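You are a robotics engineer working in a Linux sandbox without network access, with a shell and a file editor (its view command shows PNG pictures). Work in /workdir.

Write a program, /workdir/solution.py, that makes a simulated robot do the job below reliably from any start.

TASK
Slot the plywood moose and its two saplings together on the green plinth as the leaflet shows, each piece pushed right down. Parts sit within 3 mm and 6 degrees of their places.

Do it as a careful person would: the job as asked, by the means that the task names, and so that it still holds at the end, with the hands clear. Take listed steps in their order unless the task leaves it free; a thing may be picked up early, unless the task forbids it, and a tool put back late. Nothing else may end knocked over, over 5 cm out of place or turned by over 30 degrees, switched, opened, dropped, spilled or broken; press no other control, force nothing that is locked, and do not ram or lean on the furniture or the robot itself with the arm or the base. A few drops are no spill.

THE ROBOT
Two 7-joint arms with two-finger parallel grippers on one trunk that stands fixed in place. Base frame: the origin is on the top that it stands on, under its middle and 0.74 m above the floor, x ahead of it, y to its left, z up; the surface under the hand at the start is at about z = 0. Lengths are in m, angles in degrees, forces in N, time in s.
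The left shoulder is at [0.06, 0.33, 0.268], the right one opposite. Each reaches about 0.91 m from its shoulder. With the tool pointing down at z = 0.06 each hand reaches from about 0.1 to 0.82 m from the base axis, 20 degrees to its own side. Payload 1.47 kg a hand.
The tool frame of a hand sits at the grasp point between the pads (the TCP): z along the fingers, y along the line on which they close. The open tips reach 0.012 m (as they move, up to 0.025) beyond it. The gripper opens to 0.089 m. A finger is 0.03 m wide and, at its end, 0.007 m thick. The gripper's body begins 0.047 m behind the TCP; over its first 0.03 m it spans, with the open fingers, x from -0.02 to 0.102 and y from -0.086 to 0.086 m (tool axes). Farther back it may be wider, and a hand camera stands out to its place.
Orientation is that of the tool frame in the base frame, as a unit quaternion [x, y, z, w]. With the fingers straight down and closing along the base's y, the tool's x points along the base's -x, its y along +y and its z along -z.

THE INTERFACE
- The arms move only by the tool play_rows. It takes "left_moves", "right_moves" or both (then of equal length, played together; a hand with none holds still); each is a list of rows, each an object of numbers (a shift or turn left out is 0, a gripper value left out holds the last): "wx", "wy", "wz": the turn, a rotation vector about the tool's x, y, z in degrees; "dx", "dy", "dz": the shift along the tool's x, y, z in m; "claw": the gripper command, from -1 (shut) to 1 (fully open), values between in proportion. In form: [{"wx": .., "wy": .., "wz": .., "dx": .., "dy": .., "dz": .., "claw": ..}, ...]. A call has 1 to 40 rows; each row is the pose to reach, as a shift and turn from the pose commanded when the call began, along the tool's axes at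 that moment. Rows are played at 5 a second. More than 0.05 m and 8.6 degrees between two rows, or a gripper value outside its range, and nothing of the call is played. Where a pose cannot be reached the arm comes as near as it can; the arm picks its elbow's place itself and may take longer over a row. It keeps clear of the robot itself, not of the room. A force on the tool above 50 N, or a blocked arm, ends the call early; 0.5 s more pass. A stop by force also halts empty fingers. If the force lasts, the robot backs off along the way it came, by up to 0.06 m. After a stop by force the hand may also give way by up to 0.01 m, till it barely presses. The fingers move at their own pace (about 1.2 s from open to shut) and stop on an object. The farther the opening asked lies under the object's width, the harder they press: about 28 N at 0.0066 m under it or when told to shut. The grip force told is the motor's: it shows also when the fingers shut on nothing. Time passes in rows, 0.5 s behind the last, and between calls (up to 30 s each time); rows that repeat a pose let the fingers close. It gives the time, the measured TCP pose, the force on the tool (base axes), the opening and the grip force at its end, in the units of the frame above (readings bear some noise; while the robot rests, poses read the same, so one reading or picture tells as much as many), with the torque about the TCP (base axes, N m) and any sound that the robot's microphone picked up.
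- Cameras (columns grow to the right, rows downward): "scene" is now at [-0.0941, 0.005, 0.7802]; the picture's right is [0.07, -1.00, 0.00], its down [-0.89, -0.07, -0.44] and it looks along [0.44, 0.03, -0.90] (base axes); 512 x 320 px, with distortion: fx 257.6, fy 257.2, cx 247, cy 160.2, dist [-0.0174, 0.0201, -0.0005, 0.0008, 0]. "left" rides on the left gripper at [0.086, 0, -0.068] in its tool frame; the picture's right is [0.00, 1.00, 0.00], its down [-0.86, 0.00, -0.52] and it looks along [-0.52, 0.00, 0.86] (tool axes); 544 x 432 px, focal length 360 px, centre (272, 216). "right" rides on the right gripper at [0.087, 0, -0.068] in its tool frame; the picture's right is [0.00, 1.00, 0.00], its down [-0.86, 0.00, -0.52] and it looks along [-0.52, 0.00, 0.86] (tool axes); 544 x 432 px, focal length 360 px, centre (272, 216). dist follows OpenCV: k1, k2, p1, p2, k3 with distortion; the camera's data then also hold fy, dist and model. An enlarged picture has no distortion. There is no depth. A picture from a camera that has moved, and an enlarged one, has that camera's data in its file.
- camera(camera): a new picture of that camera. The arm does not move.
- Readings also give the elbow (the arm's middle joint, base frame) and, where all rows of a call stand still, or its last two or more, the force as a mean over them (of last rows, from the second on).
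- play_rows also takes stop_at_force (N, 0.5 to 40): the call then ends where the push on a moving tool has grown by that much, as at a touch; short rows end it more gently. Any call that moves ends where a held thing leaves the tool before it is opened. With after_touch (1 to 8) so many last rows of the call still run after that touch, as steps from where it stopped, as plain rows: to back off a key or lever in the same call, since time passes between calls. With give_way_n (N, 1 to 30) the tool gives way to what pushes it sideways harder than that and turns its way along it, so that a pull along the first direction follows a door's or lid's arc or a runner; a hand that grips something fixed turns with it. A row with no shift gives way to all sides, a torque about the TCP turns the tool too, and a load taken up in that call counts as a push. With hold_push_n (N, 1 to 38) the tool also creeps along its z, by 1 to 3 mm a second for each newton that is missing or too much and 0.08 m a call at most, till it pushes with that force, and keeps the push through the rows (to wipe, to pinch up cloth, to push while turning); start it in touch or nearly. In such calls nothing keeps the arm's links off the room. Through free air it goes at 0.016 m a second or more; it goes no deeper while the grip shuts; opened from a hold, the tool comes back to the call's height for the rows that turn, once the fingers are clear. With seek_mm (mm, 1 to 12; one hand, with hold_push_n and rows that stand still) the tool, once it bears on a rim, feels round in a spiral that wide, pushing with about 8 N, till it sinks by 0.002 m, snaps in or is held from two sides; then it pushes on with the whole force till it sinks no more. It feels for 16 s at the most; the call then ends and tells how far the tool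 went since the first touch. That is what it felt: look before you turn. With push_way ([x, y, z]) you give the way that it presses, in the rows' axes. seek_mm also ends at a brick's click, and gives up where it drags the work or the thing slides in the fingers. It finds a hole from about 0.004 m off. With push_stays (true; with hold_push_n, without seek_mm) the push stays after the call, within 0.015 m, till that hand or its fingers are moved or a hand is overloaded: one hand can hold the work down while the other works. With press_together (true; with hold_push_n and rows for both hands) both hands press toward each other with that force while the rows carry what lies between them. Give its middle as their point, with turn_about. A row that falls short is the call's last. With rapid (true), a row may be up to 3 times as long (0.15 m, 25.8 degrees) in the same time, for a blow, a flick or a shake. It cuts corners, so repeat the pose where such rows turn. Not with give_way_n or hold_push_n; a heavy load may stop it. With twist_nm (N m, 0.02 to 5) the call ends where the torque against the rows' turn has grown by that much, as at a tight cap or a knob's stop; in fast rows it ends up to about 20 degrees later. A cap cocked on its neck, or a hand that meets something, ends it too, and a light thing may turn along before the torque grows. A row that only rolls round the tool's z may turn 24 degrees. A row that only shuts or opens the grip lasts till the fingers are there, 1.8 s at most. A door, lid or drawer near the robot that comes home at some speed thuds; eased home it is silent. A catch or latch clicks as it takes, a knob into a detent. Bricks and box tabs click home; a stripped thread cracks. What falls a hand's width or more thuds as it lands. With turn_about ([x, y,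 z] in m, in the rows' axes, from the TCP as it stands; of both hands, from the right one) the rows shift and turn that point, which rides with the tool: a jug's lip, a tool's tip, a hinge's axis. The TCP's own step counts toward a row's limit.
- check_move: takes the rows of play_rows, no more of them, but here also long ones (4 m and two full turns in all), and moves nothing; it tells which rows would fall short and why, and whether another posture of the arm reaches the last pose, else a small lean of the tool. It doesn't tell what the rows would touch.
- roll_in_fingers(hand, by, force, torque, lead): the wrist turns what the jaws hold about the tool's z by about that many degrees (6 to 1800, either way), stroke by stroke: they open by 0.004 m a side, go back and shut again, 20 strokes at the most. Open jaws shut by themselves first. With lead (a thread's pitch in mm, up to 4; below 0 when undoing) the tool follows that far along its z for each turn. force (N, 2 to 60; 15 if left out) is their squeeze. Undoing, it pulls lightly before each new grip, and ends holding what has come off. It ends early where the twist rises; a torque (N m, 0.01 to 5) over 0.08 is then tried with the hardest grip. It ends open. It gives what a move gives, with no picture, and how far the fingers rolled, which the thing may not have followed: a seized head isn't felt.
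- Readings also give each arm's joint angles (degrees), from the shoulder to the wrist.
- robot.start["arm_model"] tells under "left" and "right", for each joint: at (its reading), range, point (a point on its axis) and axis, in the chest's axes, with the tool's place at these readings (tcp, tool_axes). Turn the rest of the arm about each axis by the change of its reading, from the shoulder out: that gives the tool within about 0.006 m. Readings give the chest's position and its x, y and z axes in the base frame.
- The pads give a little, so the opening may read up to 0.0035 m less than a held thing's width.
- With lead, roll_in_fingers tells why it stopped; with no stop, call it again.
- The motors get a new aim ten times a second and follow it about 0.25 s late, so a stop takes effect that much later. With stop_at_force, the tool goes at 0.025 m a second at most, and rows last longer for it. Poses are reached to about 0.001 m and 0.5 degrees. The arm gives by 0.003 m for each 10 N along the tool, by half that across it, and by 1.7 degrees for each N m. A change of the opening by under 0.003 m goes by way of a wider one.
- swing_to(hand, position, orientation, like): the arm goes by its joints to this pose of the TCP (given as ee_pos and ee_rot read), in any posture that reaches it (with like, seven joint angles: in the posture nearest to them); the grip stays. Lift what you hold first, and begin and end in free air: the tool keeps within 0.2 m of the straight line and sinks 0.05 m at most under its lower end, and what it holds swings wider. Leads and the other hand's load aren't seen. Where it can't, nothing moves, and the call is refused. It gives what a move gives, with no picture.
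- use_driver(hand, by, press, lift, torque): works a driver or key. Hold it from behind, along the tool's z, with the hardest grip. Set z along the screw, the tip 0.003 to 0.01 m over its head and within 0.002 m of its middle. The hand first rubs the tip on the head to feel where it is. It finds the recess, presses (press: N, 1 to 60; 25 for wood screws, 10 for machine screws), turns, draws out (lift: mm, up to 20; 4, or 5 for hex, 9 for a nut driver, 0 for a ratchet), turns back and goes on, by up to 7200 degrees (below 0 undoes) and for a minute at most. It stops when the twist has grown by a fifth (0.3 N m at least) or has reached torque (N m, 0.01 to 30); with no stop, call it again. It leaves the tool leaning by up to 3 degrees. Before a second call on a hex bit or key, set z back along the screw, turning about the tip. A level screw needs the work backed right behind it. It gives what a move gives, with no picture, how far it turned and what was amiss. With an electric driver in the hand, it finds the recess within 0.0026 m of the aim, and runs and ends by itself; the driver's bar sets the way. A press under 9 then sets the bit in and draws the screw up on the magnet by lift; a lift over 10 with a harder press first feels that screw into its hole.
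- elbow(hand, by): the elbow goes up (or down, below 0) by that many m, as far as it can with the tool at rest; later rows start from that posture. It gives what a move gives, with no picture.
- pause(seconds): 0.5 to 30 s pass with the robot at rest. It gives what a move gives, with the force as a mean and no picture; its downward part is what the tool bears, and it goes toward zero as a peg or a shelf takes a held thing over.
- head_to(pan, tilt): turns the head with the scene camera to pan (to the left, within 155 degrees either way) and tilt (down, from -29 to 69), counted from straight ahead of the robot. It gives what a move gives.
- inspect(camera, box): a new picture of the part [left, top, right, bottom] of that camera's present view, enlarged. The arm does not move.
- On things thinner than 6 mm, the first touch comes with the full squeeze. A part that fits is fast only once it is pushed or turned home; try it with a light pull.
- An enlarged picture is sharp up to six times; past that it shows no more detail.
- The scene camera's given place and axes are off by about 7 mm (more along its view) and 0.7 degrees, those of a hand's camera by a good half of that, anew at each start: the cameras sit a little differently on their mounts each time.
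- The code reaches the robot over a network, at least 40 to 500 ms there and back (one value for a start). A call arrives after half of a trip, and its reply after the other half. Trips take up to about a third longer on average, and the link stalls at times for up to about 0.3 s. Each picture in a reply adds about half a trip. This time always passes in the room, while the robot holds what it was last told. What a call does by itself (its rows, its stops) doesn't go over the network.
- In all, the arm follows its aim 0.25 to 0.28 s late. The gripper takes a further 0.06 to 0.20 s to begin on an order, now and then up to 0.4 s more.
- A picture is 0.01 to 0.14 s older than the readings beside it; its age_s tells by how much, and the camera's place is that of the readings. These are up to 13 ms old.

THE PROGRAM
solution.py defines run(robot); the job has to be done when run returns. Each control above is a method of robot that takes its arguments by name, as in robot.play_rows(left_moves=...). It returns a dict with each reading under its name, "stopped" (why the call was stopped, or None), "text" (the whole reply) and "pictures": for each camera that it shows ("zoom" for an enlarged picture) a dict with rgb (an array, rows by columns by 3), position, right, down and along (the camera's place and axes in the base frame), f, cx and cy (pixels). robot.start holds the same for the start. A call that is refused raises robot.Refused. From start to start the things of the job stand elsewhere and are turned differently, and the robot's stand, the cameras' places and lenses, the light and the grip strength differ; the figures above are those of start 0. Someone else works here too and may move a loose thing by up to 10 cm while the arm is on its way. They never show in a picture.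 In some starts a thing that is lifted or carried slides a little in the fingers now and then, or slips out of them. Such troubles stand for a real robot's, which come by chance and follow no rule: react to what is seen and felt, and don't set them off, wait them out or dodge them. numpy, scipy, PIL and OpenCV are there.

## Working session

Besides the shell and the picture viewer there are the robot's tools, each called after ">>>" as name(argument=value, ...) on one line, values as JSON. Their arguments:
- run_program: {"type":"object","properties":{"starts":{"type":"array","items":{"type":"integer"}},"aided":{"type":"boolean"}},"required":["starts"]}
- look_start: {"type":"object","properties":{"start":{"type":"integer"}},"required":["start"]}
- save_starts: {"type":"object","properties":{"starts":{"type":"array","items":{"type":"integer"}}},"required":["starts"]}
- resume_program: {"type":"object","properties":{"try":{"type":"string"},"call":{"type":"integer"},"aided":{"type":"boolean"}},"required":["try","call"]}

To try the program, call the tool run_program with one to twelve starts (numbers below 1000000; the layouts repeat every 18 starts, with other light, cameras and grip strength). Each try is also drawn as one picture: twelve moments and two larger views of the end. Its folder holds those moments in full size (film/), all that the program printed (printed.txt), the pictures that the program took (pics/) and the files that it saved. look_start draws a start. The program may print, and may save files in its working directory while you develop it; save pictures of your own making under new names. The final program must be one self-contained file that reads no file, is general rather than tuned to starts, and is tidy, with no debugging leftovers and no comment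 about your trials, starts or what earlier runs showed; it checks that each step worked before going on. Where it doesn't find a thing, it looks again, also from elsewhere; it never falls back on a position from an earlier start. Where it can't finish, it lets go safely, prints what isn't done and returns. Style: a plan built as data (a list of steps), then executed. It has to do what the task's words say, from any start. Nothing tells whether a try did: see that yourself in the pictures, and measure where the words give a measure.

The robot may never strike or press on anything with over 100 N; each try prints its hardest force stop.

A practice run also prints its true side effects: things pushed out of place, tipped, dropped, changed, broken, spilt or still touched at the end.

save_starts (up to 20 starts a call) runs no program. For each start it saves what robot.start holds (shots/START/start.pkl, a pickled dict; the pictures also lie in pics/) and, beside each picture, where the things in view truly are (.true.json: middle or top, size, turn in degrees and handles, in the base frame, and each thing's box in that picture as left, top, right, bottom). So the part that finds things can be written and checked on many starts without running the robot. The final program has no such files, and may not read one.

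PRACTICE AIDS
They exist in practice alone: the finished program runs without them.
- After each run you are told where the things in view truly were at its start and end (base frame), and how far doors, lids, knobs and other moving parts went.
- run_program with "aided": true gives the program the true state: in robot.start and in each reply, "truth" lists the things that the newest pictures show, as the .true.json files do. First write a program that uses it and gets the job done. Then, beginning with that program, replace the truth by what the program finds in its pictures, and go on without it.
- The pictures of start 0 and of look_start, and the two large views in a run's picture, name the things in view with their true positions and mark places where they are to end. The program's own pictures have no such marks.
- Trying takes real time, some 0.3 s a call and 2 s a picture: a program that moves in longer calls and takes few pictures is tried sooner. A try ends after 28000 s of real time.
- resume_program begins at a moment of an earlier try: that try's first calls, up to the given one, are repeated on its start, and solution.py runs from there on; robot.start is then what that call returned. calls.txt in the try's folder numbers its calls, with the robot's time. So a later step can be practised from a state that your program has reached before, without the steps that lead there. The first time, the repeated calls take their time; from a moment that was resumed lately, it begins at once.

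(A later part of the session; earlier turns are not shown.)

```bash
cd /workdir; cat src/50_arm.py src/55_room.py src/60_rig.py
```

```text
# ---------------------------------------------------------------- the arms

TOOL_DOWN = np.diag([-1.0, 1.0, -1.0])
CAMERA_IN_TOOL = pose((0.0865, 0.0, -0.0677), turn("y", -31.13) @ turn("z", 90))
WIDEST, EMPTY = 0.089, 0.0015
HAND_BALLS = np.array([(0, 0, -290), (0, 0, -190), (0, 15, -115), (0, -15, -115), (86, 0, -72),
                       (0, 45, -50), (0, -45, -50), (0, 0, 5), (0, 0, 5)]) * MM
LINK_BALLS, LOAD_BALLS = 11, 24
RADII = np.array([55, 55, 50, 55, 50, 50, 50, 50, 40, 45, 45, 45, 45, 50, 50, 25, 30, 30, 20, 20]
                 + [10] * LOAD_BALLS) * MM
PAD = Shape([rectangle(0, -25, 33, 50)], 8.5, spacing=20)
FINGER_BACK = Shape([rectangle(0, -45, 24, 70)], 22, spacing=20)
GRIPPER_BODY = Shape([rectangle(0, -135, 78, 150)], 105, spacing=50)
CAMERA_HOUSING = Shape([rectangle(68, -82, 72, 66)], 32, spacing=50)
LINK_BLOCK = Shape([ellipse(55, 55, 8)], 90, spacing=50)


class Trouble(Exception):
    """Something did not go as planned; its weight tells how many attempts it uses up."""

    weight = 1


class NoWay(Trouble):
    """An arm cannot get to where it should."""


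class NotFound(Trouble):
    """A thorough search has found nothing."""

    weight = 4


class Moved(Trouble):
    """A stand or the plinth is no longer where it was."""

    def __init__(self, base):
        super().__init__(f"the {base.name} is not where it was")
        self.base = base


def tip_reach(gap):
    """How far the finger tips stand beyond the tool point; the fingers swing on 55 mm links."""
    return np.sqrt(0.055 ** 2 - (gap / 2 - 0.009) ** 2) - 0.030


def hand_clearance(tool, gap, points, held=()):
    """How far a hand keeps from points; those of the held piece may lie between its fingers."""
    x, y, z = moved(inv(tool), np.vstack([-UP, points, *held])).T
    inner, tip = np.abs(y) - gap / 2, tip_reach(gap)
    finger = np.maximum.reduce([np.abs(x) - 0.015, inner - 0.007 - 0.45 * np.clip(tip - z, 0, 0.06), z - tip])
    finger[len(points) + 1:] = np.maximum(finger, -inner)[len(points) + 1:]
    palm = np.maximum.reduce([np.abs(x) - np.clip(-0.5 * z, 0.02, 0.038), inner - 0.045, z + 0.047])
    camera = np.maximum.reduce([np.abs(x - 0.051) - 0.051, np.abs(y) - 0.03, z + 0.047])
    return min(finger.min(), palm.min(), camera.min())


def hand_floor(tool, gap):
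    """The height of a hand's lowest point."""
    blocks = ((0.015, gap / 2 + 0.007, tip_reach(gap)), (0.024, gap / 2 + 0.045, -0.047), (0.038, gap / 2 + 0.045, -0.076))
    x, y, z = tool[2, :3]
    return tool[2, 3] + min(0.102 * x - 0.03 * abs(y) - 0.047 * z, *(c * z - a * abs(x) - b * abs(y) for a, b, c in blocks))


def hand_blocks(gap):
    """Shapes that stand for a hand, with their poses in its tool's axes; the fingers come first."""
    fingers = [(shape, pose((0, sign * (gap / 2 + shape.half), tip_reach(gap) + MM)))
               for shape in (PAD, FINGER_BACK) for sign in (1, -1)]
    return fingers + [(GRIPPER_BODY, np.eye(4)), (CAMERA_HOUSING, np.eye(4))]


class Arm:
    """One arm: its kinematics, its readings and its straight moves."""

    def __init__(self, rig, name):
        model, chest = rig.robot.start["arm_model"][name], np.array(rig.robot.start["chest position"])
        self.rig, self.name, self.side = rig, name, 1 if name == "left" else -1
        self.zero, self.limits = np.array(model["at"]), np.array(model["range"])
        self.pivots, self.axes = np.array(model["point"]) + chest, unit(np.array(model["axis"]))
        self.zero_tool = pose(np.array(model["tcp"]) + chest, np.array(model["tool_axes"]).T)
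        self.lens = Lens()
        self.aim, self.held, self.grip, self.exit = self.tool, None, None, []

    def reading(self, what):
        return np.array(self.rig.reply[f"{self.name}_{what}"], float)

    @property
    def tool(self):
        return pose(self.reading("ee_pos"), Rotation.from_quat(self.reading("ee_rot")).as_matrix())

    @property
    def angles(self):
        return self.reading("joint angles")

    @property
    def gap(self):
        return float(np.clip(self.reading("finger_gap"), 0, WIDEST))

    def chain(self, angles):
        """Tool poses, joint pivots and joint axes for rows of joint angles."""
        vectors = self.axes * np.radians(angles - self.zero)[..., None]
        turns = Rotation.from_rotvec(vectors.reshape(-1, 3)).as_matrix().reshape(-1, 7, 3, 3)
        joints = np.tile(np.eye(4), (len(angles), 7, 1, 1))
        joints[..., :3, :3] = turns
        joints[..., :3, 3] = self.pivots - np.einsum("njab,jb->nja", turns, self.pivots)
        for k in range(1, 7):
            joints[:, k] = joints[:, k - 1] @ joints[:, k]
        pivots = np.einsum("njab,jb->nja", joints[..., :3, :3], self.pivots) + joints[..., :3, 3]
        return joints[:, 6] @ self.zero_tool, pivots, np.einsum("njab,jb->nja", joints[..., :3, :3], self.axes)

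    def solve(self, tools, seeds):
        """Joint angles for the tool poses, keeping each seed's upper-arm twist, and which were found."""
        angles = seeds.copy()
        reached, _, axes = self.chain(angles)
        x_now, x_wanted = reached[:, :3, 0], tools[:, :3, 0]
        angles[:, 6] += np.degrees(np.arctan2(np.sum(np.cross(x_now, x_wanted) * axes[:, 6], axis=1),
                                              np.sum(x_now * x_wanted, axis=1)))
        active = np.arange(len(angles))
        for _ in range(25):
            reached, pivots, axes = self.chain(angles[active])
            twist = Rotation.from_matrix(tools[active, :3, :3] @ reached[:, :3, :3].transpose(0, 2, 1))
            error = np.c_[tools[active, :3, 3] - reached[:, :3, 3], 0.3 * twist.as_rotvec()]
            rates = np.concatenate([np.cross(axes, reached[:, None, :3, 3] - pivots), 0.3 * axes], axis=2)
            rates[:, 2] = 0
            step = rates @ np.linalg.solve(rates.transpose(0, 2, 1) @ rates + 1e-4 * np.eye(6), error[..., None])
            angles[active] += np.degrees(step[..., 0] / np.maximum(1, 2 * np.abs(step).max(axis=1)))
            active = active[norm(error, axis=1) > 0.5 * MM]
            if not len(active):
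                break
        angles[:, ::2] = (angles[:, ::2] + 180) % 360 - 180
        return angles, ~np.isin(np.arange(len(angles)), active)

    def seeds(self, tools):
        """Starting postures for each tool pose: several twists of the upper arm."""
        away = tools[:, :3, 3] - 0.2 * tools[:, :3, 2] - self.pivots[0]
        bearing = np.degrees(np.arctan2(away[:, 1], away[:, 0])) * self.axes[0, 2]
        kinds = [(-twist, -15, twist, 120, 0, 75, 0) for twist in (0, -20, 20, -40, 40, -60, 60)]
        return np.array(kinds, float) + bearing[:, None, None] * np.eye(7)[0]

    def balls(self, angles):
        """Centres of the spheres (of RADII) that cover the arm, the hand and its load in each posture."""
        tools, pivots, axes = self.chain(angles)
        shoulder, elbow, wrist = pivots[:, 1], pivots[:, 3], pivots[:, 4]
        upper = unit(pivots[:, 2] - shoulder)
        fore = axes[:, 4] * np.sign(np.sum(axes[:, 4] * (wrist - elbow), axis=1, keepdims=True))
        inward, elbow_out, wrist_out = (self.side * sign * axes[:, k] for sign, k in ((-1, 1), (1, 3), (1, 5)))
        links = [shoulder + 0.085 * inward, shoulder + 0.07 * inward + 0.11 * upper, shoulder + 0.2 * upper,
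                 elbow, elbow + 0.075 * elbow_out, wrist - 0.3 * fore + 0.06 * elbow_out, wrist - 0.28 * fore,
                 wrist - 0.19 * fore, wrist - 0.09 * fore + 0.06 * wrist_out, wrist + 0.065 * wrist_out, wrist]
        hand = HAND_BALLS.copy()
        hand[-2:, 1] = np.array([1, -1]) * (self.gap / 2 + 0.003)
        load = moved(self.grip.pose, self.held.shape.spaced(LOAD_BALLS)) if self.held else np.zeros((LOAD_BALLS, 3))
        hand = np.einsum("nab,kb->nka", tools[:, :3, :3], np.vstack([hand, load])) + tools[:, None, :3, 3]
        return np.concatenate([np.stack(links, axis=1), hand], axis=1)

    def solids(self, tool=None):
        """Blocks that stand for the hand in pictures."""
        return [Part("hand", shape, (self.tool if tool is None else tool) @ place) for shape, place in hand_blocks(self.gap)]

    def play(self, goals, gap=None, **options):
        """Plays tool poses as rows and keeps track of the commanded pose; tells why it stopped, if it did."""
        steps = [step_between(self.aim, goal) for goal in goals]
        rows = [dict(zip(("dx", "dy", "dz", "wx", "wy", "wz"), map(float, np.r_[step[:3], np.degrees(step[3:])])))
                for step in steps]
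        if gap is not None:
            rows = [dict(row, claw=float(2 * gap / WIDEST - 1)) for row in rows]
        stopped = self.rig.call("play_rows", **{f"{self.name}_moves": rows}, **options)["stopped"]
        self.aim = self.tool if stopped or "hold_push_n" in options else goals[-1]
        return stopped

    def glide(self, goal, pace=0.03, rest=1, **options):
        """Moves the tool straight to the goal, by pace metres a row at most, and rests there for some rows."""
        step = step_between(self.aim, goal)
        count = int(np.clip(np.ceil(max(norm(step[:3]) / pace, np.degrees(norm(step[3:])) / 6)), 1, 40 - rest))
        return self.play([self.aim @ nudge(step * k / count) for k in range(1, count + 1)] + [goal] * rest, **options)

    def bear_down(self, goal, force, rest, **options):
        """Moves the tool slowly to the goal while it pushes straight down."""
        return self.glide(goal, 0.004, rest, hold_push_n=force, push_way=(-self.aim[2, :3]).tolist(), **options)

    def set_gap(self, gap):
        self.play([self.aim] * 2, gap=gap)

    def let_go(self, gap):
        self.held = None
        self.set_gap(gap)

    def back_out(self):
        """Goes back by the shifts that lead out of where the hand is, slowly but for the last."""
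        while self.exit:
            shift = self.exit.pop(0)
            self.glide(shifted(self.aim, shift), pace=0.008 if self.exit else 0.02, rest=int(not self.exit))
# ---------------------------------------------------------------- room to move

CAMERA_POST = np.linspace((0.02, 0.0, 0.08), (-0.14, 0.0, 0.85), 16)
JOINT_WEIGHTS = np.array([2, 2, 2, 2, 2, 2, 1]) / 600
Posture = namedtuple("Posture", "route angles cost crowding")


def tightness(clearance):
    return np.where(clearance < 0, np.inf, np.maximum(0, 1 - clearance / 0.04) ** 2)


class Room:
    """The space that one arm may use at present; planned are postures that the other arm is about to take."""

    def __init__(self, rig, arm, planned=()):
        self.rig, self.arm, other = rig, arm, rig.other(arm)
        self.standing = self.trees(other, other.angles[None])
        self.planned = self.trees(other, np.vstack([other.angles, *planned]))
        self.foot, self.other_foot = (cKDTree(np.linspace(each.pivots[0] * (1, 1, 0), each.pivots[0], 8))
                                      for each in (arm, other))
        self.post = cKDTree(CAMERA_POST)
        resting = [part for part in rig.scene if part not in (arm.held, other.held)]
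        self.kit = cKDTree(np.vstack([-UP] + [moved(part.pose, part.shape.points[::8]) for part in resting]))
        self.front = max([rig.front] + [part.corners[:, 0].max() for part in resting if part.is_loose])

    @staticmethod
    def trees(arm, angles):
        balls = arm.balls(angles)
        return [(cKDTree(balls[:, RADII == radius].reshape(-1, 3)), radius) for radius in np.unique(RADII)]

    def wall_clearance(self, balls):
        """How far each posture keeps from the walls, the leaflet, the table, the camera post and the arms' feet."""
        x, y, z = balls.transpose(2, 0, 1)
        width, leaflet = self.rig.width, np.maximum(0.9 * (self.front + 0.45 * z - x), z - 0.28)
        room = np.minimum.reduce([width["left"] - y, width["right"] + y, leaflet, 0.66 - x, z + 0.02,
                                  self.post.query(balls)[0] - 0.05, self.other_foot.query(balls)[0] - 0.075])
        room[:, LINK_BALLS:] = np.minimum(room[:, LINK_BALLS:], self.foot.query(balls[:, LINK_BALLS:])[0] - 0.05)
        return (room - RADII).min(axis=1)

    def arm_clearance(self, balls, trees=None):
        """How far each posture keeps from the other arm."""
        gaps = np.min([tree.query(balls)[0] - radius for tree, radius in trees or self.standing], axis=0)
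        return (gaps - RADII[:balls.shape[1]]).min(axis=1)

    def kit_clearance(self, balls):
        """How far each posture keeps from the things on the table."""
        return (self.kit.query(balls, distance_upper_bound=0.2)[0] - RADII[:balls.shape[1]]).min(axis=1)

    def postures(self, routes, costs=0.0, meeting=False, looking=False):
        """The postures in which the arm can follow routes (lists of tool poses, joined by straight moves).

        At a meeting, the route takes the hand right up to the other. For looking, the arm should keep out of the picture.
        """
        arm, routes = self.arm, np.array(routes)
        seeds = arm.seeds(routes[:, 0])
        numbers = np.repeat(np.arange(len(routes)), seeds.shape[1])
        cost = (costs + self.rig.whim * self.rig.dice.random(len(routes)))[numbers]
        crowding, trail = np.zeros(len(cost)), seeds.reshape(-1, 1, 7)
        for k in range(routes.shape[1]):
            angles, found = arm.solve(routes[numbers, k], trail[:, -1])
            margins = np.minimum(angles - arm.limits[:, 0], arm.limits[:, 1] - angles) + (0, 0, 0, 5, 0, 0, -5)
            keep = found & (margins.min(axis=1) > 7) & ((k == 0) | (np.abs(angles - trail[:, -1]).max(axis=1) < 90))
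            if not keep.any():
                return []
            trail = np.concatenate([trail, angles[:, None]], axis=1)
            numbers, cost, crowding, trail, angles, margins = (
                table[keep] for table in (numbers, cost, crowding, trail, angles, margins))
            balls = arm.balls(angles)
            aloof = balls[:, :LINK_BALLS + 2] if k else balls
            crowding += tightness(self.arm_clearance(aloof if meeting else balls, self.planned) - 0.015)
            cost += tightness(self.wall_clearance(balls)) + tightness(self.kit_clearance(aloof))
            cost += np.sum(np.maximum(0, 1 - margins / 30) ** 2, axis=1)
            cost += np.maximum(0, 1 - np.abs(angles[:, 5]) / 30) + np.maximum(0, 1 - angles[:, 3] / 40)
        if looking:
            cameras = routes[numbers, 0] @ CAMERA_IN_TOOL
            offsets = balls[:, :LINK_BALLS] - cameras[:, None, :3, 3]
            aside = np.arccos(np.einsum("nka,na->nk", unit(offsets), cameras[:, :3, 2])) - 0.055 / norm(offsets, axis=2)
            cost += 4 * np.maximum(0, 1 - aside.min(axis=1) / 0.5) ** 2
        first = trail[:, 1]
        cost += 0.5 * (first[:, 2] / 60) ** 2 + 2 * (np.abs(first[:, 4]) > 100) + np.abs(first - arm.angles) @ JOINT_WEIGHTS
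        return [Posture(numbers[k], trail[k, 1:], cost[k], crowding[k]) for k in np.argsort(cost) if cost[k] < np.inf]

    def spare(self, angles):
        """For each posture, its clearances beyond those needed for a swing."""
        balls = self.arm.balls(angles)
        return np.c_[self.wall_clearance(balls), self.kit_clearance(balls) - 0.02, self.arm_clearance(balls) - 0.01]

    def is_clear(self, start, end):
        """Whether a swing between two postures keeps clear, or at least is nowhere tighter than at its ends."""
        angles = np.linspace(start, end, 8 + int(np.abs(end - start).max() / 6))
        path = self.arm.chain(angles)[0][:, :3, 3]
        straight = np.linspace(path[0], path[-1], len(path))
        if path[:, 2].min() < straight[:, 2].min() - 0.04 or cKDTree(straight).query(path)[0].max() > 0.18:
            return False
        spare = self.spare(angles)
        return bool(np.all(spare >= np.minimum(0, spare[[0, -1]].min(axis=0) - 0.003)))

    def detour(self, end):
        """One or two postures by way of which clear swings lead to the end, or None."""
        start, limits, dice = self.arm.angles, self.arm.limits, np.random.default_rng(0)
        vias = start + (end - start) * dice.uniform(-0.1, 1.1, (300, 1)) - (0, 0, 0, 20, 0, 0, 0)
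        vias = np.clip(vias + dice.normal(size=vias.shape) * (25, 15, 25, 25, 10, 25, 30), limits[:, 0] + 12, limits[:, 1] - 12)
        vias = vias[(self.spare(vias).min(axis=1) > 0.005) & (vias[:, 5] > 15)]
        reached, leading = [], []
        for via in sorted(vias, key=lambda via: (np.abs(via - start) + np.abs(via - end)) @ JOINT_WEIGHTS)[:80]:
            out, on = self.is_clear(start, via), self.is_clear(via, end)
            if out and on:
                return [via]
            (reached if out else leading if on else []).append(via)
        return next((list(pair) for pair in product(reached[:12], leading[:12]) if self.is_clear(*pair)), None)

    def ways(self, postures):
        """Postures to which a clear way leads, the best first, each with the postures to go by."""
        postures = sorted((each for each in postures if each.crowding < np.inf), key=lambda each: each.cost + each.crowding)
        for batch in (postures[:6], postures[6:30], postures[30::10]):
            yield from ((each, []) for each in batch if self.is_clear(self.arm.angles, each.angles[0]))
            detours = ((each, self.detour(each.angles[0])) for each in batch[:3])
            yield from ((each, vias) for each, vias in detours if vias)
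# ---------------------------------------------------------------- the robot


class Rig:
    """The robot: both arms, the bounds that they keep within, and the things that they must clear.

    Its whim is a random share in the choice of postures, so that a second attempt differs from the first.
    """

    def __init__(self, robot):
        self.robot, self.reply = robot, robot.start
        self.arms = {name: Arm(self, name) for name in ("left", "right")}
        self.scene = []
        self.width = {name: abs(arm.pivots[0, 1]) + 0.14 for name, arm in self.arms.items()}
        self.front, self.whim, self.dice = 0.40, 0.0, np.random.default_rng(0)

    def call(self, control, **arguments):
        """Uses one of the robot's controls, and notices if a held piece is lost."""
        try:
            reply = getattr(self.robot, control)(**arguments)
        except self.robot.Refused as refusal:
            raise NoWay(f"{control} was refused: {refusal}") from refusal
        if "left_ee_pos" in reply:
            self.reply = reply
        for arm in self.arms.values():
            if arm.held:
                arm.held.pose = arm.tool @ arm.grip.pose
            if arm.held and arm.gap < EMPTY:
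                piece, arm.held = arm.held, None
                self.scene.remove(piece)
                raise Trouble(f"the {piece.name} slipped out of the fingers")
        return reply

    def holder(self):
        return next((arm for arm in self.arms.values() if arm.held), None)

    def back_off(self):
        """Takes the hands out of wherever a step that was cut short has left them."""
        for arm in self.arms.values():
            if gap_between(arm.aim, arm.tool)[0] > 3 * MM:
                arm.aim = arm.tool
            arm.back_out()

    def other(self, arm):
        return self.arms["right" if arm.name == "left" else "left"]

    def nearest_first(self, point):
        return sorted(self.arms.values(), key=lambda arm: -arm.side * point[1])

    def swing(self, arm, angles, tool=None):
        tool = arm.chain(angles[None])[0][0] if tool is None else tool
        reply = self.call("swing_to", hand=arm.name, position=tool[:3, 3].tolist(), like=angles.tolist(),
                          orientation=Rotation.from_matrix(tool[:3, :3]).as_quat().tolist())
        if reply["stopped"] or gap_between(arm.tool, tool)[0] > 0.01:
            raise Trouble(f"the {arm.name} arm was stopped on its way: {reply['stopped']}")
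        arm.aim = tool

    def try_travel(self, room, routes, postures):
        """Swings to the best of the postures to which a way is found, and gives that posture."""
        for posture, vias in islice(room.ways(postures), 12):
            try:
                for via in vias:
                    self.swing(room.arm, via)
                self.swing(room.arm, posture.angles[0], routes[posture.route][0])
            except NoWay:
                continue
            return posture
        return None

    def park(self, arm, planned=()):
        """Takes a hand up and out to its own side, clear of the postures planned for the other arm."""
        room, foot = Room(self, arm, planned), arm.pivots[0] * (1, 1, 0)
        routes = [[upright(*foot, bearing) @ upright(radius, 0, height, yaw) @ pose(turn=TOOL_DOWN)]
                  for bearing in range(-100, 101, 20) for radius in (0.22, 0.34) for height in (0.42, 0.56)
                  for yaw in (-110, 0, 110)]
        return self.try_travel(room, routes, room.postures(routes, [-5 * arm.side * route[0][1, 3] for route in routes]))

    def travel(self, arm, routes, costs=0.0, planned=(), may_clear=True, **wishes):
        """Swings the arm to the start of the best of the routes, after clearing the other arm away if that helps."""
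        def attempt(leeway=np.inf):
            room = Room(self, arm, planned)
            postures = room.postures(routes, costs, **wishes)
            if postures and min(each.cost + each.crowding for each in postures) <= postures[0].cost + leeway:
                return postures, self.try_travel(room, routes, postures)
            return postures, None

        postures, posture = attempt(1.5 if may_clear else np.inf)
        for wanted in postures[:15:3] if may_clear else []:
            for sweep in (np.linspace(arm.angles, wanted.angles[0], 6), wanted.angles):
                if posture is None and self.park(self.other(arm), [sweep, wanted.angles]):
                    posture = attempt()[1]
        posture = posture or attempt()[1]
        if posture is None:
            raise NoWay(f"the {arm.name} arm finds no clear way")
        return posture

    def aim_camera(self, arm, target, distances, headings, pitches, cost_of=lambda eye: 0.0, **options):
        """Takes a hand to where its camera looks at the target; the values listed first are preferred."""
        routes, costs = [], []
        for (i, distance), (j, heading), (k, pitch) in product(*map(enumerate, (distances, headings, pitches))):
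            tools = [gaze(target, distance, heading, pitch, roll) for roll in (0, 180)]
            cost = cost_of((tools[0] @ CAMERA_IN_TOOL)[:3, 3]) + i / len(distances) + j / len(headings) + k / len(pitches)
            for tool in tools:
                routes.append([tool])
                costs.append(cost if tool[2, 3] > 0.14 else np.inf)
        self.travel(arm, routes, costs, looking=True, **options)
        if not arm.held and arm.gap < WIDEST - 5 * MM:
            arm.set_gap(WIDEST)
        else:
            self.call("pause", seconds=0.5)

    def picture(self, arm, around=None):
        """A view from a hand's camera: all of it, or enlarged to the given points."""
        box = None if around is None else self.frame(arm, around)
        if box is None:
            reply = self.call("camera", camera=arm.name)
        else:
            reply = self.call("inspect", camera=arm.name, box=box)
        camera = arm.tool @ CAMERA_IN_TOOL
        links = np.vstack([each.balls(each.angles[None])[0, :LINK_BALLS + 2] for each in self.arms.values()])
        blockers = [Part("arm", LINK_BLOCK, pose(centre, camera[:3, :3] @ turn("x", 90)))
                    for centre in links if unit(centre - camera[:3, 3]) @ camera[:3, 2] > 0.5]
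        blockers += arm.solids()[:4] + self.other(arm).solids()
        return View(next(iter(reply["pictures"].values())), camera[:3, 3], arm.lens, blockers)

    def frame(self, arm, points):
        """The box of the camera's picture that holds the points, if that is worth enlarging."""
        picture = self.robot.start["pictures"][arm.name]
        size = np.array(picture["rgb"].shape[1::-1])
        local = moved(inv(arm.tool @ CAMERA_IN_TOOL @ arm.lens.correction), points)
        pixels = (picture["cx"], picture["cy"]) + picture["f"] * local[:, :2] / np.maximum(local[:, 2:], 0.02)
        low, high = np.clip(pixels.min(axis=0) - 12, 0, size), np.clip(pixels.max(axis=0) + 12, 0, size)
        share = max(np.max((high - low) / size), 1 / 6)
        if share > 0.9:
            return None
        corner = np.clip((low + high - share * size) / 2, 0, size * (1 - share))
        return [int(value) for value in np.r_[corner, corner + share * size]]


def gaze(target, distance, heading, pitch, roll=0):
    """The tool pose whose camera looks at the target along a heading, pitch degrees downward."""
    axes = turn("z", heading) @ turn("y", 90 + pitch) @ turn("z", 90 + roll)
    return pose(np.asarray(target) - distance * axes[:, 2], axes) @ inv(CAMERA_IN_TOOL)
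```

```bash
cd /workdir; cat src/70_scout.py src/75_grips.py
```

```text
# ---------------------------------------------------------------- finding the kit

ON_TABLE = spread((6, 6, 0.3), (0.05, 0.05, 3))
IN_SLOT = spread((3, 0.5, 0.4), (3, 0.5, 0.6))
LYING_FLAT = spread((2, 0.05, 2), (0.05, 2, 0.05))
HALF_TURN = upright(0, 0, 0, 180)
SURVEY_SPOTS = [(0.36, -0.2), (0.36, 0.2), (0.3, 0.0), (0.3, 0.45), (0.3, -0.42), (0.2, 0.22), (0.2, -0.22)]
ALL_ROUND = (0, 180, 30, -30, 150, -150, 90, -90)


def levelled(place):
    return upright(*place[:2, 3], 0, yaw_of(place))


def settle(piece):
    """Lays a loose piece that is about flat on the table quite flat, keeps any other above it, and tells which."""
    heights, shape = piece.corners[:, 2], piece.shape
    if heights.max() > 2 * shape.half + 3 * MM:
        piece.pose = shifted(piece.pose, max(0, -heights.min()) * UP)
        return False
    face_up = turn("z", yaw_of(piece.pose)) @ turn("x", 90 * np.sign(piece.pose[2, 1]))
    piece.pose = pose((*piece.middle[:2], shape.half), face_up) @ pose(-shape.middle)
    return True


def slot_poses(stand):
    """For each slot of a stand, the ways in which a piece may stand in it."""
    if stand.shape is BODY_HOLDER:
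        return [[stand.pose @ way @ pose((-20.3 * MM, 0, 12 * MM)) for way in (np.eye(4), HALF_TURN)]]
    return [[stand.pose @ pose((x * MM, 0, 12 * MM), turn("y", lean) @ turn("z", 90)) for lean in (0, 4.5, -4.5)]
            for x in RACK_SLOTS]


class Scout:
    """Finds the plinth, the stands and the pieces with the hand cameras, and keeps track of them."""

    def __init__(self, rig, pieces):
        self.rig, self.pieces, self.scene = rig, pieces, rig.scene
        self.plinth, self.stands, self.strayed = Part("plinth", PLINTH, np.eye(4)), [], None

    def group(self, base):
        return [base] + [piece for piece in self.pieces if piece.support is base]

    def extent(self, base):
        return np.vstack([part.corners for part in self.group(base)])

    def look(self, target, distances, headings, pitches, around=None, **options):
        """A view of the target by whichever free hand can get it, or None."""
        for arm in self.rig.nearest_first(target):
            if not arm.held:
                with suppress(NoWay):
                    self.rig.aim_camera(arm, target, distances, headings, pitches, **options)
                    return self.rig.picture(arm, around)
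        return None

    def look_round(self, target, distances, pitches, around=None, first=0, **options):
        """Views of the target from up to four sides."""
        views = [self.look(target, distances, heading + np.array([0, 25, -25]), pitches, around, **options)
                 for heading in first + np.arange(0, 360, 90)]
        return [view for view in views if view]

    def survey(self, spots):
        """Views of the table from high above, one spot after another."""
        for spot in spots:
            view = self.look((*spot, 0), (0.6, 0.5), ALL_ROUND, (90, 75, 60))
            if view:
                yield view

    def find_kit(self):
        overviews = list(self.survey(SURVEY_SPOTS[:2]))
        for view in chain(overviews, self.survey(SURVEY_SPOTS * 2)):
            if self.plinth in self.scene or self.spot_plinth(view) and self.calibrate():
                break
        else:
            raise NotFound("the plinth was not found")
        for view in chain(overviews, self.survey(SURVEY_SPOTS[2:] + SURVEY_SPOTS)):
            self.spot_stands(view)
            if all(piece.support for piece in self.pieces):
                return

    def spot_plinth(self, view):
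        starts = search(view, PLINTH, TABLE, count=2)
        return best_fit([self.plinth], starts, [view], [], ON_TABLE, (4, 2, 1)) > 0.45

    def calibrate(self):
        """Finds how each camera sits on its hand from views all round the plinth."""
        plinth, views = self.plinth, []
        for arm, heading in product(self.rig.arms.values(), (0, 90, 180, 270)):
            try:
                self.rig.aim_camera(arm, plinth.pose[:3, 3] + 0.02 * UP, (0.3, 0.38),
                                    heading + np.array([0, -25, 25]), (60, 75))
            except NoWay:
                continue
            views.append(self.rig.picture(arm, plinth.corners))
        lenses = [arm.lens for arm in self.rig.arms.values()]
        fit([plinth], views, [], ON_TABLE, (12, 9, 6, 4, 3) + FINE, lenses=lenses)
        good = [[view for view in views if view.lens is lens and agreement([plinth], [view], []) > 0.55] for lens in lenses]
        if min(map(len, good)) < 2 or sum(map(len, good)) < len(views) - 1:
            for lens in lenses:
                lens.correction = np.eye(4)
            return False
        for lens, own in zip(lenses, good):
            colours = np.vstack([skin_colours(view, plinth, []) for view in own])
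            lens.cast = np.median(tint(colours), axis=0) - tint(GREEN)
        self.scene.append(plinth)
        return True

    def spot_stands(self, view):
        for name, shape in (("rack", RACK), ("holder", BODY_HOLDER)):
            wanted = [piece for piece in self.pieces if (piece.name == "body") == (shape is BODY_HOLDER)]
            for start in search(view, shape, TABLE) if not all(piece.support for piece in wanted) else []:
                stand, missing = Part(name, shape, start), [piece for piece in wanted if not piece.support]
                taken = any(norm(start[:2, 3] - known.pose[:2, 3]) < 0.085 for known in [self.plinth] + self.stands)
                if missing and not taken and best_fit([stand], [start], [view], self.scene, ON_TABLE, (4, 2, 1), 0.2):
                    self.examine(stand, missing)

    def examine(self, stand, missing):
        """Takes a close look at a stand, and adds it to the scene if it holds missing pieces."""
        centre, box = stand.pose[:3, 3] + 0.04 * UP, moved(stand.pose, list(product((-0.14, 0.14), (-0.08, 0.08), (0.05,))))
        views = [self.look(centre, (0.34, 0.4), yaw_of(stand.pose) + aside + np.array([90, -90]), (60, 75), box)
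                 for aside in (15, -15)]
        views = [view for view in views if view]
        best, starts = [], search(views[0], stand.shape, near(stand.pose, 0.12), count=3) if views else []
        for start in starts:
            trial = Part(stand.name, stand.shape, start)
            across = [start @ pose((0, y * MM, 0)) for y in (0, 6, -6, 13, -13, 20, -20)]
            if len(best) < len(slot_poses(trial)) and best_fit([trial], across, views, self.scene, ON_TABLE, floor=0.15):
                found = self.identify(trial, missing, views)
                if sum(score for score, _, _ in found) > sum(score for score, _, _ in best):
                    best, stand.pose = found, trial.pose
        for _, piece, place in best:
            piece.pose, piece.support = place, stand
        if best:
            self.stands.append(stand)
            self.scene.extend(self.group(stand))
            self.widen_room(stand)

    def identify(self, stand, missing, views):
        """Which of the missing pieces stand in a stand's slots: (likeness, piece, pose) for each."""
        slots, trials = slot_poses(stand), {}
        for (k, ways), shape in product(enumerate(slots), {piece.shape for piece in missing}):
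            trial, scene = Part("trial", shape, ways[0]), self.scene + [stand]
            trials[k, shape] = best_fit([trial], ways, views, scene, IN_SLOT, (2, 1)), trial.pose
        scores = np.array([[trials[k, piece.shape][0] for piece in missing] for k in range(len(slots))])
        return [(scores[k, n], missing[n], trials[k, missing[n].shape][1])
                for k, n in zip(*linear_sum_assignment(-scores)) if scores[k, n] > 0]

    def widen_room(self, base):
        """Where a thing stands there is room for a hand around it."""
        x, y, _ = base.pose[:3, 3]
        side = "left" if y > 0 else "right"
        self.rig.width[side] = max(self.rig.width[side], abs(y) + 0.24)
        self.rig.front = max(self.rig.front, x + 0.045)

    def confirm(self, base, views):
        """Whether the views show a stand or the plinth about where it was; its pose is brought up to date."""
        return track(self.group(base), levelled(base.pose), views, self.scene, ON_TABLE) > 0.3

    def relocate(self):
        """Looks for the stand or the plinth that is no longer where it was."""
        base = self.strayed
        last = levelled(base.pose)
        for view in self.survey(last[:2, 3] + shift for shift in ((0, 0), (0, 0.1), (0, -0.1), (-0.08, 0))):
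            starts = [start @ way for start in search(view, base.shape, near(last, 0.25)) for way in (np.eye(4), HALF_TURN)]
            starts = [start for start in starts if gap_between(last, start)[1] < 90]
            if best_fit(self.group(base), [last] + starts, [view], self.scene, ON_TABLE, (4, 2, 1)) > 0.33:
                self.strayed = None
                return
        raise NotFound(f"the {base.name} was not found again")

    def lose(self, piece):
        """Forgets where a piece is."""
        piece.support = None
        self.scene.remove(piece)

    def spot_piece(self, piece, views, box, floor, is_possible):
        """Whether the views show a piece, in any possible pose, within a box; it is given that pose."""
        others = [part for part in self.scene if part is not piece]
        starts = hunt(piece.shape, views, others, box, self.rig.dice, is_possible)
        return best_fit([piece], starts, views, others, spread(5, 8), (4,) + FINE, floor)

    def find_loose(self, piece):
        """Looks for a piece around where it was last seen, then all over the table, and makes sure from close by."""
        shape, things = piece.shape, cKDTree(np.vstack([part.cloud for part in self.scene]))
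        ruled_out = [part.middle for part in self.scene]

        def may_rest(place):
            points, middle = moved(place, shape.walls), moved(place, shape.middle)
            is_borne = min(points[:, 2].min(), things.query(points, distance_upper_bound=0.02)[0].min()) < 12 * MM
            return is_borne and middle[0] < self.rig.front + 0.14 and norm(ruled_out - middle, axis=1).min() > 6 * MM

        for spot in ([] if piece.pose is None else [piece.middle[:2]]) + SURVEY_SPOTS:
            overviews, piece.pose = self.look_round((*spot, 0.04), (0.42, 0.5), (62, 75)), upright(*spot, 0, 0)
            box = np.c_[near(piece.pose, 0.3), (0.003, 0.22)]
            for _ in range(2):
                if not self.spot_piece(piece, overviews, box, 0.17, may_rest):
                    break
                middle = piece.middle
                if self.spot_piece(piece, self.look_closely(piece), middle + np.array([[-0.06], [0.06]]), 0.42, may_rest):
                    settle(piece)
                    self.scene.append(piece)
                    return
                ruled_out.append(middle)
        raise NotFound(f"the {piece.name} was not found")

    def look_closely(self, piece):
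        """Enlarged views of a piece from all round, from where the least of it is hidden."""
        middle, points = piece.middle, moved(piece.pose, piece.shape.inner[::4])
        distance = 0.2 + norm(piece.shape.high - piece.shape.low) / 2
        return self.look_round(middle, (distance, distance + 0.08), (50, 65, 35), middle + 1.3 * (piece.corners - middle),
                               cost_of=lambda eye: 6 * hidden_share(eye, points, self.scene))


def near(place, reach):
    return place[:2, 3] + np.array([[-reach], [reach]])
# ---------------------------------------------------------------- grips

# pose: of the piece in the tool's axes; width: of the piece between the pads; cost: how poor a hold it is;
# on_top: whether the piece can be slotted in with it.
Grip = namedtuple("Grip", "pose width cost on_top")
PAD_HALF = 15 * MM


def grips_at(tips, width, cost, on_top=False):
    """The grip whose finger tips have a given pose on the piece, with the hand either way round."""
    return [Grip(inv(tips @ way @ pose((0, 0, -tip_reach(width)))), width, cost, on_top) for way in (np.eye(4), HALF_TURN)]


def top_grips(hold):
    """Grips on the faces from above, with the finger tips at a point of the outline's plane."""
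    return [grip for tilt in (0, 12, -12, 24, -24)
            for grip in grips_at(pose((hold[0] * MM, 0, hold[1] * MM), turn("y", tilt) @ TOOL_DOWN), PLY * MM, abs(tilt) / 10, True)]


def face_grips(shape):
    """Grips on the faces from any side."""
    for angle, offset, depth in product(range(0, 360, 20), (0, 12, -12, 30, -30, 60, -60), (14, 9)):
        frame = pose(shape.middle, turn("y", angle) @ TOOL_DOWN) @ pose((offset * MM, 0, 0))
        x, _, z = moved(inv(frame), shape.inner).T
        z = z[np.abs(x) < PAD_HALF - 2 * MM]
        if len(z) and np.sum(z < z.min() + depth * MM) >= 12:
            tips = frame @ pose((0, 0, z.min() + (depth - 2) * MM))
            yield from grips_at(tips, PLY * MM, 1 + (14 - depth) / 4 + 20 * norm(tips[:3, 3] - shape.middle))


def pinch(points):
    """What two pads meet of points given in their tips' axes: the middle, the width and how skew the contacts lie."""
    x, y, z = points[(np.abs(points[:, 0]) < PAD_HALF) & (points[:, 2] < 0)].T
    if len(y) < 4:
        return 0.0, 0.0, np.inf
    first, second = x[y < y.min() + 0.6 * MM], x[y > y.max() - 0.6 * MM]
    return (y.max() + y.min()) / 2, np.ptp(y), max(0, first.min() - second.max(), second.min() - first.max())


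def is_pinched(shape, place, gap):
    """Whether a piece at a pose in the tool's axes lies between pads with this opening."""
    middle, width, _ = pinch(moved(place, shape.cloud) - tip_reach(gap) * UP)
    return abs(middle) < 4 * MM and abs(width - gap) < 6 * MM


def edge_grips(shape):
    """Grips across the edges that come at either face, straight or aslant; the shallow ones suit a piece on the table."""
    for angle, face, (tilt, depth), offset in product(
            range(0, 180, 10), (90, -90), product((0, 20, -20, 40, -40), (1.8, 12)), range(-36, 37, 6)):
        frame = pose(shape.middle, turn("y", angle) @ turn("x", face) @ turn("z", 90))
        lead = pose((offset * MM, 0, depth * MM), turn("y", tilt)) @ pose((np.sign(tilt) * PAD_HALF, 0, 0))
        middle, width, skew = pinch(moved(inv(frame @ lead), shape.walls))
        if not 0.018 < width < WIDEST - 9 * MM or skew > 0.1 * width:
            continue
        nearby = [pinch(moved(inv(frame @ pose((error * MM, 0, 0)) @ lead), shape.walls)) for error in (3, -3)]
        if all(abs(other - width) < 0.3 * MM for _, other, _ in nearby):
            tips = frame @ lead @ pose((0, middle, 0))
            poorness = abs(tilt) / (12 if depth < PLY else 30) + (depth < PLY) + 20 * skew / width
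            yield from grips_at(tips, width, 1 + poorness + 30 * norm(tips[:3, 3] - shape.middle))


@cache
def rim_grips(shape):
    return sorted(chain(face_grips(shape), edge_grips(shape)), key=lambda grip: grip.cost)


def presses(shape, place):
    """Ways of setting the shut fingers on the upper face of a lying piece, as grips without width."""
    normal = place[:3, 1] * np.sign(place[2, 1])
    wanted = np.vstack([shape.middle, (shape.middle + shape.spaced(4)) / 2])
    spots = moved(place, shape.inner[cKDTree(shape.inner).query(wanted)[1]])
    leans = [(0, 0)] + list(product((25, 45, 60), (0, 180, 90, -90)))
    for spot, heading, (tilt, roll) in product(spots, range(0, 360, 30), leans):
        axes = turn("z", heading) @ turn("y", tilt) @ TOOL_DOWN @ turn("z", roll)
        lead = tip_reach(0) * UP - np.tanh(10 * normal @ axes) * (PAD_HALF, 7 * MM, 0)
        tool = pose(spot + (shape.half + 2.5 * MM) * normal - axes @ lead, axes)
        yield Grip(inv(tool) @ place, 0.0, tilt / 30 + 100 * norm(spot - spots[0]), False)


@cache
def hand_points(gap):
    """Points on the surface of a hand with this opening (mm), in its tool's axes."""
    return np.vstack([moved(place, shape.cloud) for shape, place in hand_blocks(gap * MM)])


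def can_share(shape, giver, taker, margin=2 * MM):
    """Whether a hand can come to a piece with one grip while the other hand has it in another, and that one then leave."""
    for moving, staying, slacks in ((taker, giver, (14, 0)), (giver, taker, (10, 0))):
        points = moved(inv(staying.pose), hand_points(round(staying.width / MM)))
        points = points[norm(points - shape.middle, axis=1) < 0.2]
        for back, slack in [(0, slacks[1])] + [(back, slacks[0]) for back in (0, 0.02, 0.05)]:
            tool, gap = inv(moving.pose) @ pose((0, 0, -back)), min(moving.width + slack * MM, WIDEST)
            if hand_clearance(tool, gap, points, [shape.cloud] * (slack > 0)) < margin:
                return False
    return True


def meeting_poses(giver, taker, side):
    """Poses of a piece in mid-air at which the giver comes from its side and the taker from the other, both from above."""
    first, second = giver.pose[2, :3], taker.pose[2, :3]
    across = unit(side * (second - first))
    up = -(first + second) - 0.05 * giver.pose[0, :3]
    up = unit(up - across * (up @ across))
    squared = pose(turn=np.array([np.cross(across, up), across, up])) @ pose(-inv(giver.pose)[:3, 3])
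    return [pose((x, 0, z), turn("z", yaw) @ turn("y", lean) @ turn("x", tip)) @ squared
            for (x, z), yaw, lean, tip in product(((0.3, 0.32), (0.24, 0.27)), (0, 30, -30), (0, -30, 30), (0, 25, -25))]
```

```bash
cd /workdir; sed -n 1,260p src/80_build.py
```

```text
# ---------------------------------------------------------------- the job

# seat: x, y, z of the piece's foot on the plinth (mm) and its turn; depth: how far it slides into its slot;
# hold: where on the piece the finger tips go (x, z); push: the force that takes it right down (none on the
# neck and head, which overhang the legs).
Step = namedtuple("Step", "piece seat depth hold push")
PLAN = [
    Step("sapling", (16, 43, 10, 0), 12, (0, 39), 5),
    Step("sapling", (-16, -43, 10, 0), 12, (0, 39), 5),
    Step("leg", (64, 0, 10, 90), 12, (0, 78), 5),
    Step("leg", (-64, 0, 10, 90), 12, (0, 78), 5),
    Step("body", (0, 0, 80, 0), 34, (32, 40), 5),
    Step("belly rib", (-32, 0, 84, 90), 50, (0, 57), 5),
    Step("belly rib", (0, 0, 84, 90), 51, (0, 57), 5),
    Step("shoulder rib", (32, 0, 78, 90), 68, (0, 72), 5),
    Step("scarf", (92, 0, 110, 90), 44, (0, 51), 0),
    Step("muzzle", (158, 0, 118, 90), 37, (0, 42), 0),
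    Step("antlers", (124, 0, 132, 90), 34, (0, 38), 0),
]
ATTEMPTS, MOST_MOVES = 10, 40
IN_FINGERS = spread((5, 0.3, 5), (0.2, 8, 0.2))
SLIDING = np.array([1, 0, 1, 0, 1, 0])
RELEASE_SLACK = 8 * MM
Option = namedtuple("Option", "cost arm grip way gap")


def resting_pose(piece):
    """The pose in which the fingers get a piece: they set it upright if it leans in a stand."""
    return upright(*piece.pose[:3, 3], yaw_of(piece.pose)) if piece.support else piece.pose


def least_costs(postures, count):
    """For each of so many routes, the cost of its best posture."""
    costs = np.full(count, np.inf)
    np.minimum.at(costs, [each.route for each in postures], [each.cost for each in postures])
    return costs


class Planner:
    """Works out how a piece is best taken, passed from hand to hand and brought to its seat."""

    def __init__(self, rig, plinth, step, piece):
        self.rig, self.plinth, self.step, self.piece = rig, plinth, step, piece
        self.tops, self.missed = top_grips(step.hold), []

    @property
    def others(self):
        return [part for part in self.rig.scene if part is not self.piece]

    @property
    def seats(self):
        """The poses in which the piece is in its place; all but the body fit either way round."""
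        seat = self.plinth.pose @ upright(*np.array(self.step.seat[:3]) * MM, self.step.seat[3])
        return [seat] if self.step.piece == "body" else [seat, seat @ HALF_TURN]

    @property
    def nearest_seat(self):
        return min(self.seats, key=lambda seat: gap_between(seat, self.piece.pose)[1])

    @property
    def is_seated(self):
        distance, degrees = gap_between(self.nearest_seat, self.piece.pose)
        return distance < 2.2 * MM and degrees < 5

    def route(self, place, grip, way=UP):
        """Tool poses from above everything near a place down to the piece in it, the last stretch against the way out."""
        close = shifted(place, 0.05 * way)
        tops = [part.corners[:, 2].max() for part in self.others
                if norm(part.corners[:, :2] - close[:2, 3], axis=1).min() < 0.15]
        rise = max(tops + [0.1]) + 0.03 - moved(close, self.piece.shape.corners)[:, 2].min()
        return [each @ inv(grip.pose) for each in (shifted(close, max(rise, 0) * UP), close, place)]

    def surroundings(self, place):
        """Points on the other things within a hand's reach of a place, and on the piece in it."""
        points = np.vstack([part.cloud for part in self.others])
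        return points[norm(points[:, :2] - place[:2, 3], axis=1) < 0.24], [moved(place, self.piece.shape.cloud)]

    @staticmethod
    def has_room(route, grip, gap, surroundings):
        """Whether a hand with this opening can follow a route and then shut."""
        high, close, at = route
        tools = [at + share * (close - at) for share in (0, 0.3, 0.7)] + [close + share * (high - close) for share in (0, 0.4)]
        return (hand_floor(at, grip.width) > 0.5 * MM
                and all(min(hand_clearance(tool, gap, *surroundings), hand_floor(tool, gap)) > 0.5 * MM for tool in tools))

    def ways_in(self, grips):
        """The routes to the seats with each grip, and their costs: endless where the hand has no room."""
        routes, costs, around = [], [], self.surroundings(self.seats[0])
        for grip, seat in product(grips, self.seats):
            routes.append(self.route(seat, grip))
            costs.append(0 if self.has_room(routes[-1], grip, grip.width + RELEASE_SLACK, around) else np.inf)
        return routes, costs

    def reach_cost(self, arm, place):
        return 6 * max(0, 0.05 - arm.side * place[1, 3])

    def placing_costs(self, grips):
        """For each arm, what it costs to seat the piece with each of the grips."""
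        routes, costs = self.ways_in(grips)
        return {arm: least_costs(Room(self.rig, arm).postures(routes, costs), len(routes)).reshape(len(grips), -1).min(axis=1)
                + self.reach_cost(arm, self.seats[0]) for arm in self.rig.arms.values()}

    def outlook(self, placing, arm, grip):
        """What it costs to get from a grip to the seat: at once, by one hand-over, or by more."""
        at_once = [cost for top, cost in zip(self.tops, placing[arm]) if top is grip and cost < np.inf]
        takers = sorted(zip(placing[self.rig.other(arm)] + [top.cost for top in self.tops], self.tops), key=lambda pair: pair[0])
        shared = (10 + cost for cost, top in takers if cost < np.inf and can_share(self.piece.shape, grip, top))
        return next(chain(at_once, shared), 25)

    def snagging(self, place, way):
        """The share of the piece that other things would hold back if it were drawn out of a place along a way."""
        points = moved(place, self.piece.shape.inner[::2]) + 2 * MM * way
        return hidden_share(points[0] + 100 * way, points, self.others)

    def openings(self, place, grips):
        """The grips for which a hand has room at a place: each with its way out, its opening and its cost."""
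        around, piece = self.surroundings(place), self.piece
        lean = 2 * piece.shape.high[1] * abs(piece.pose[2, 1]) if piece.support else 0
        for grip in grips:
            tool = place @ inv(grip.pose)
            if tool[2, 2] > -0.25 or hand_floor(tool, grip.width) < 0.5 * MM:
                continue
            ways = [UP] if piece.support or tool[2, 2] < -0.99 else [UP, -tool[:3, 2]]
            for slack, way in product((14, 7), ways):
                gap = min(grip.width + slack * MM + lean, WIDEST)
                if self.has_room(self.route(place, grip, way), grip, gap, around):
                    snagging = 0 if piece.support else self.snagging(place, way)
                    misses = sum(np.all(np.array(gap_between(tool, missed)) < (0.012, 25)) for missed in self.missed)
                    if snagging < 0.25:
                        yield Option(grip.cost + (14 - slack) / 3 + 30 * snagging + 3 * misses, None, grip, way, gap)
                        break

    def takings(self):
        """The ways of taking the piece from where it is, the best first."""
        place, placing, options = resting_pose(self.piece), self.placing_costs(self.tops), []
        untried = self.openings(place, self.tops + (rim_grips(self.piece.shape) if self.piece.is_loose else []))
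        while not options and (openings := list(islice(untried, 120))):
            routes = [self.route(place, each.grip, each.way) for each in openings]
            for arm in self.rig.arms.values():
                costs = least_costs(Room(self.rig, arm).postures(routes, [each.cost for each in openings]), len(routes))
                options += [openings[k]._replace(arm=arm, cost=costs[k] + self.reach_cost(arm, place)
                                                 + self.outlook(placing, arm, openings[k].grip))
                            for k in np.argsort(costs)[:40] if costs[k] < np.inf]
        return sorted(options, key=lambda option: option.cost)

    def free_table(self, spots):
        """How much free table within easy reach there is around each spot."""
        things = cKDTree(np.vstack([part.cloud[::9, :2] for part in self.others]))
        posts = cKDTree([CAMERA_POST[0, :2]] + [arm.pivots[0, :2] for arm in self.rig.arms.values()])
        x, y = spots.T
        return np.minimum.reduce([things.query(spots)[0], posts.query(spots)[0] - 0.12, self.rig.front - x, x - 0.05,
                                  self.rig.width["left"] - 0.1 - y, self.rig.width["right"] - 0.1 + y])

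    def slides(self):
        """The level shifts that bring the lying piece to more room unhindered, each with its cost, the best first."""
        piece, things = self.piece, cKDTree(self.surroundings(self.piece.pose)[0])
        shifts = [turn("z", heading)[:, 0] * length for heading in range(0, 360, 20) for length in (0.04, 0.07, 0.11)]
        costs = 100 * (0.08 - np.minimum(self.free_table((piece.middle + shifts)[:, :2]), 0.08)) + 15 * norm(shifts, axis=1)
        for k in np.argsort(costs):
            swept = piece.cloud + 4 * MM * UP + np.linspace(5 * MM * unit(shifts[k]), shifts[k], 12)[:, None]
            if things.query(swept, distance_upper_bound=2 * MM)[0].min() == np.inf:
                yield shifts[k], costs[k]

    def drags(self):
        """Routes on which shut fingers bear on the piece, draw it aside and leave, and their costs."""
        place, routes, costs = self.piece.pose, [], []
        around, grips = self.surroundings(place), []
        for grip in sorted(presses(self.piece.shape, place), key=lambda grip: grip.cost):
            way = -(place @ inv(grip.pose))[:3, 2]
            if self.has_room(self.route(place, grip, way), grip, 0, around):
                grips.append((grip, way))
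        for shift, cost in islice(self.slides(), 12):
            beyond = self.surroundings(shifted(place, shift))[0], []
            for grip, way in grips[::1 + len(grips) // 80]:
                leaving = self.route(shifted(place, shift), grip, way)
                passing = [shifted(leaving[2], -share * shift) for share in (0.25, 0.5, 0.75)]
                if self.has_room(leaving, grip, 0, beyond) and all(hand_clearance(tool, 0, beyond[0]) > MM for tool in passing):
                    routes.append(self.route(place, grip, way) + leaving[::-1])
                    costs.append(cost + grip.cost)
        return routes, costs

    def passings(self, giver):
        """The grips with which the other hand can take the piece over, the best first."""
        taker, shape, placing = self.rig.other(giver), self.piece.shape, self.placing_costs(self.tops)
        shared = (grip for grip in self.tops + rim_grips(shape) if can_share(shape, giver.grip, grip))
        costs = [(grip.cost + self.outlook(placing, taker, grip), grip) for grip in islice(shared, 24)]
        return [grip for _, grip in sorted(costs, key=lambda pair: pair[0])]


class Builder:
    """Carries out the steps of the plan."""

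    def __init__(self, robot):
        self.rig = Rig(robot)
        self.scout = Scout(self.rig, [Part(step.piece, PIECES[step.piece]) for step in PLAN])
        self.plinth, self.scene = self.scout.plinth, self.rig.scene
        self.jobs = [Planner(self.rig, self.plinth, step, piece) for step, piece in zip(PLAN, self.scout.pieces)]

    def choose_heading(self):
        """The plinth is the same either way round; the head goes where it has more room."""
        def awkwardness(place):
            self.plinth.pose = place
            waiting = [job for job in self.jobs if job.piece.support]
            moose = np.vstack([moved(job.seats[0], job.piece.shape.corners) for job in self.jobs])
            around = np.vstack([CAMERA_POST] + [job.piece.corners for job in waiting if job.step.piece != "body"])
            crowding = 100 * max(0, 0.08 - cKDTree(around).query(moose)[0].min())
            return crowding + sum(min([50] + [each.cost for each in job.takings()]) for job in waiting[-3:])

        self.plinth.pose = min((self.plinth.pose, self.plinth.pose @ HALF_TURN), key=awkwardness)

    def sight(self, arm, piece):
        """Looks from the hand that comes for a piece at whether it is still there, and brings its pose up to date."""
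        stand = piece.support
        views = [self.rig.picture(arm, self.scout.extent(stand or piece))]
        if stand and not self.scout.confirm(stand, views):
            raise Moved(stand)
        doubt = IN_SLOT if stand else LYING_FLAT if settle(piece) else spread(1, 1)
        if not track([piece], piece.pose, views, self.scene, doubt):
            self.scout.lose(piece)
            raise Trouble(f"the {piece.name} is not where it was")

    def grasp(self, arm, piece, grip, tool, gap):
        """Feels the way in to a piece and shuts the fingers on it."""
        if arm.glide(tool, pace=0.004, rest=2, stop_at_force=5):
            raise Trouble(f"the fingers met something on their way to the {piece.name}")
        arm.set_gap(0)
        if arm.gap < EMPTY or abs(arm.gap + 1.5 * MM - grip.width) > 3 * MM + 0.06 * grip.width:
            arm.set_gap(gap)
            raise Trouble(f"the fingers missed the {piece.name}")

    def fetch(self, job):
        """Lifts a piece from where it is; tells whether any hand could."""
        piece = job.piece
        for _, arm, grip, way, gap in job.takings()[:8]:
            with suppress(NoWay):
                arm.set_gap(gap)
                self.rig.travel(arm, [job.route(resting_pose(piece), grip, way)])
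                break
        else:
            return False
        self.sight(arm, piece)
        high, close, _ = job.route(resting_pose(piece), grip, way)
        arm.exit = [high[:3, 3] - close[:3, 3]]
        if arm.glide(close, pace=0.015, rest=2):
            raise Trouble(f"the hand met something above the {piece.name}")
        self.sight(arm, piece)
        tool = resting_pose(piece) @ inv(grip.pose)
        arm.exit.insert(0, 0.05 * way)
        job.missed.append(tool)
        self.grasp(arm, piece, grip, tool, gap)
        arm.held, arm.grip, piece.support = piece, grip, None
        if arm.glide(shifted(arm.aim, arm.exit[0]), pace=0.005, rest=0, stop_at_force=6):
            arm.glide(tool, pace=0.005, stop_at_force=6)
            arm.let_go(gap)
            self.scout.lose(piece)
            raise Trouble(f"the {piece.name} is caught")
        arm.exit.pop(0)
        arm.back_out()
        job.missed.pop()
        return True
```

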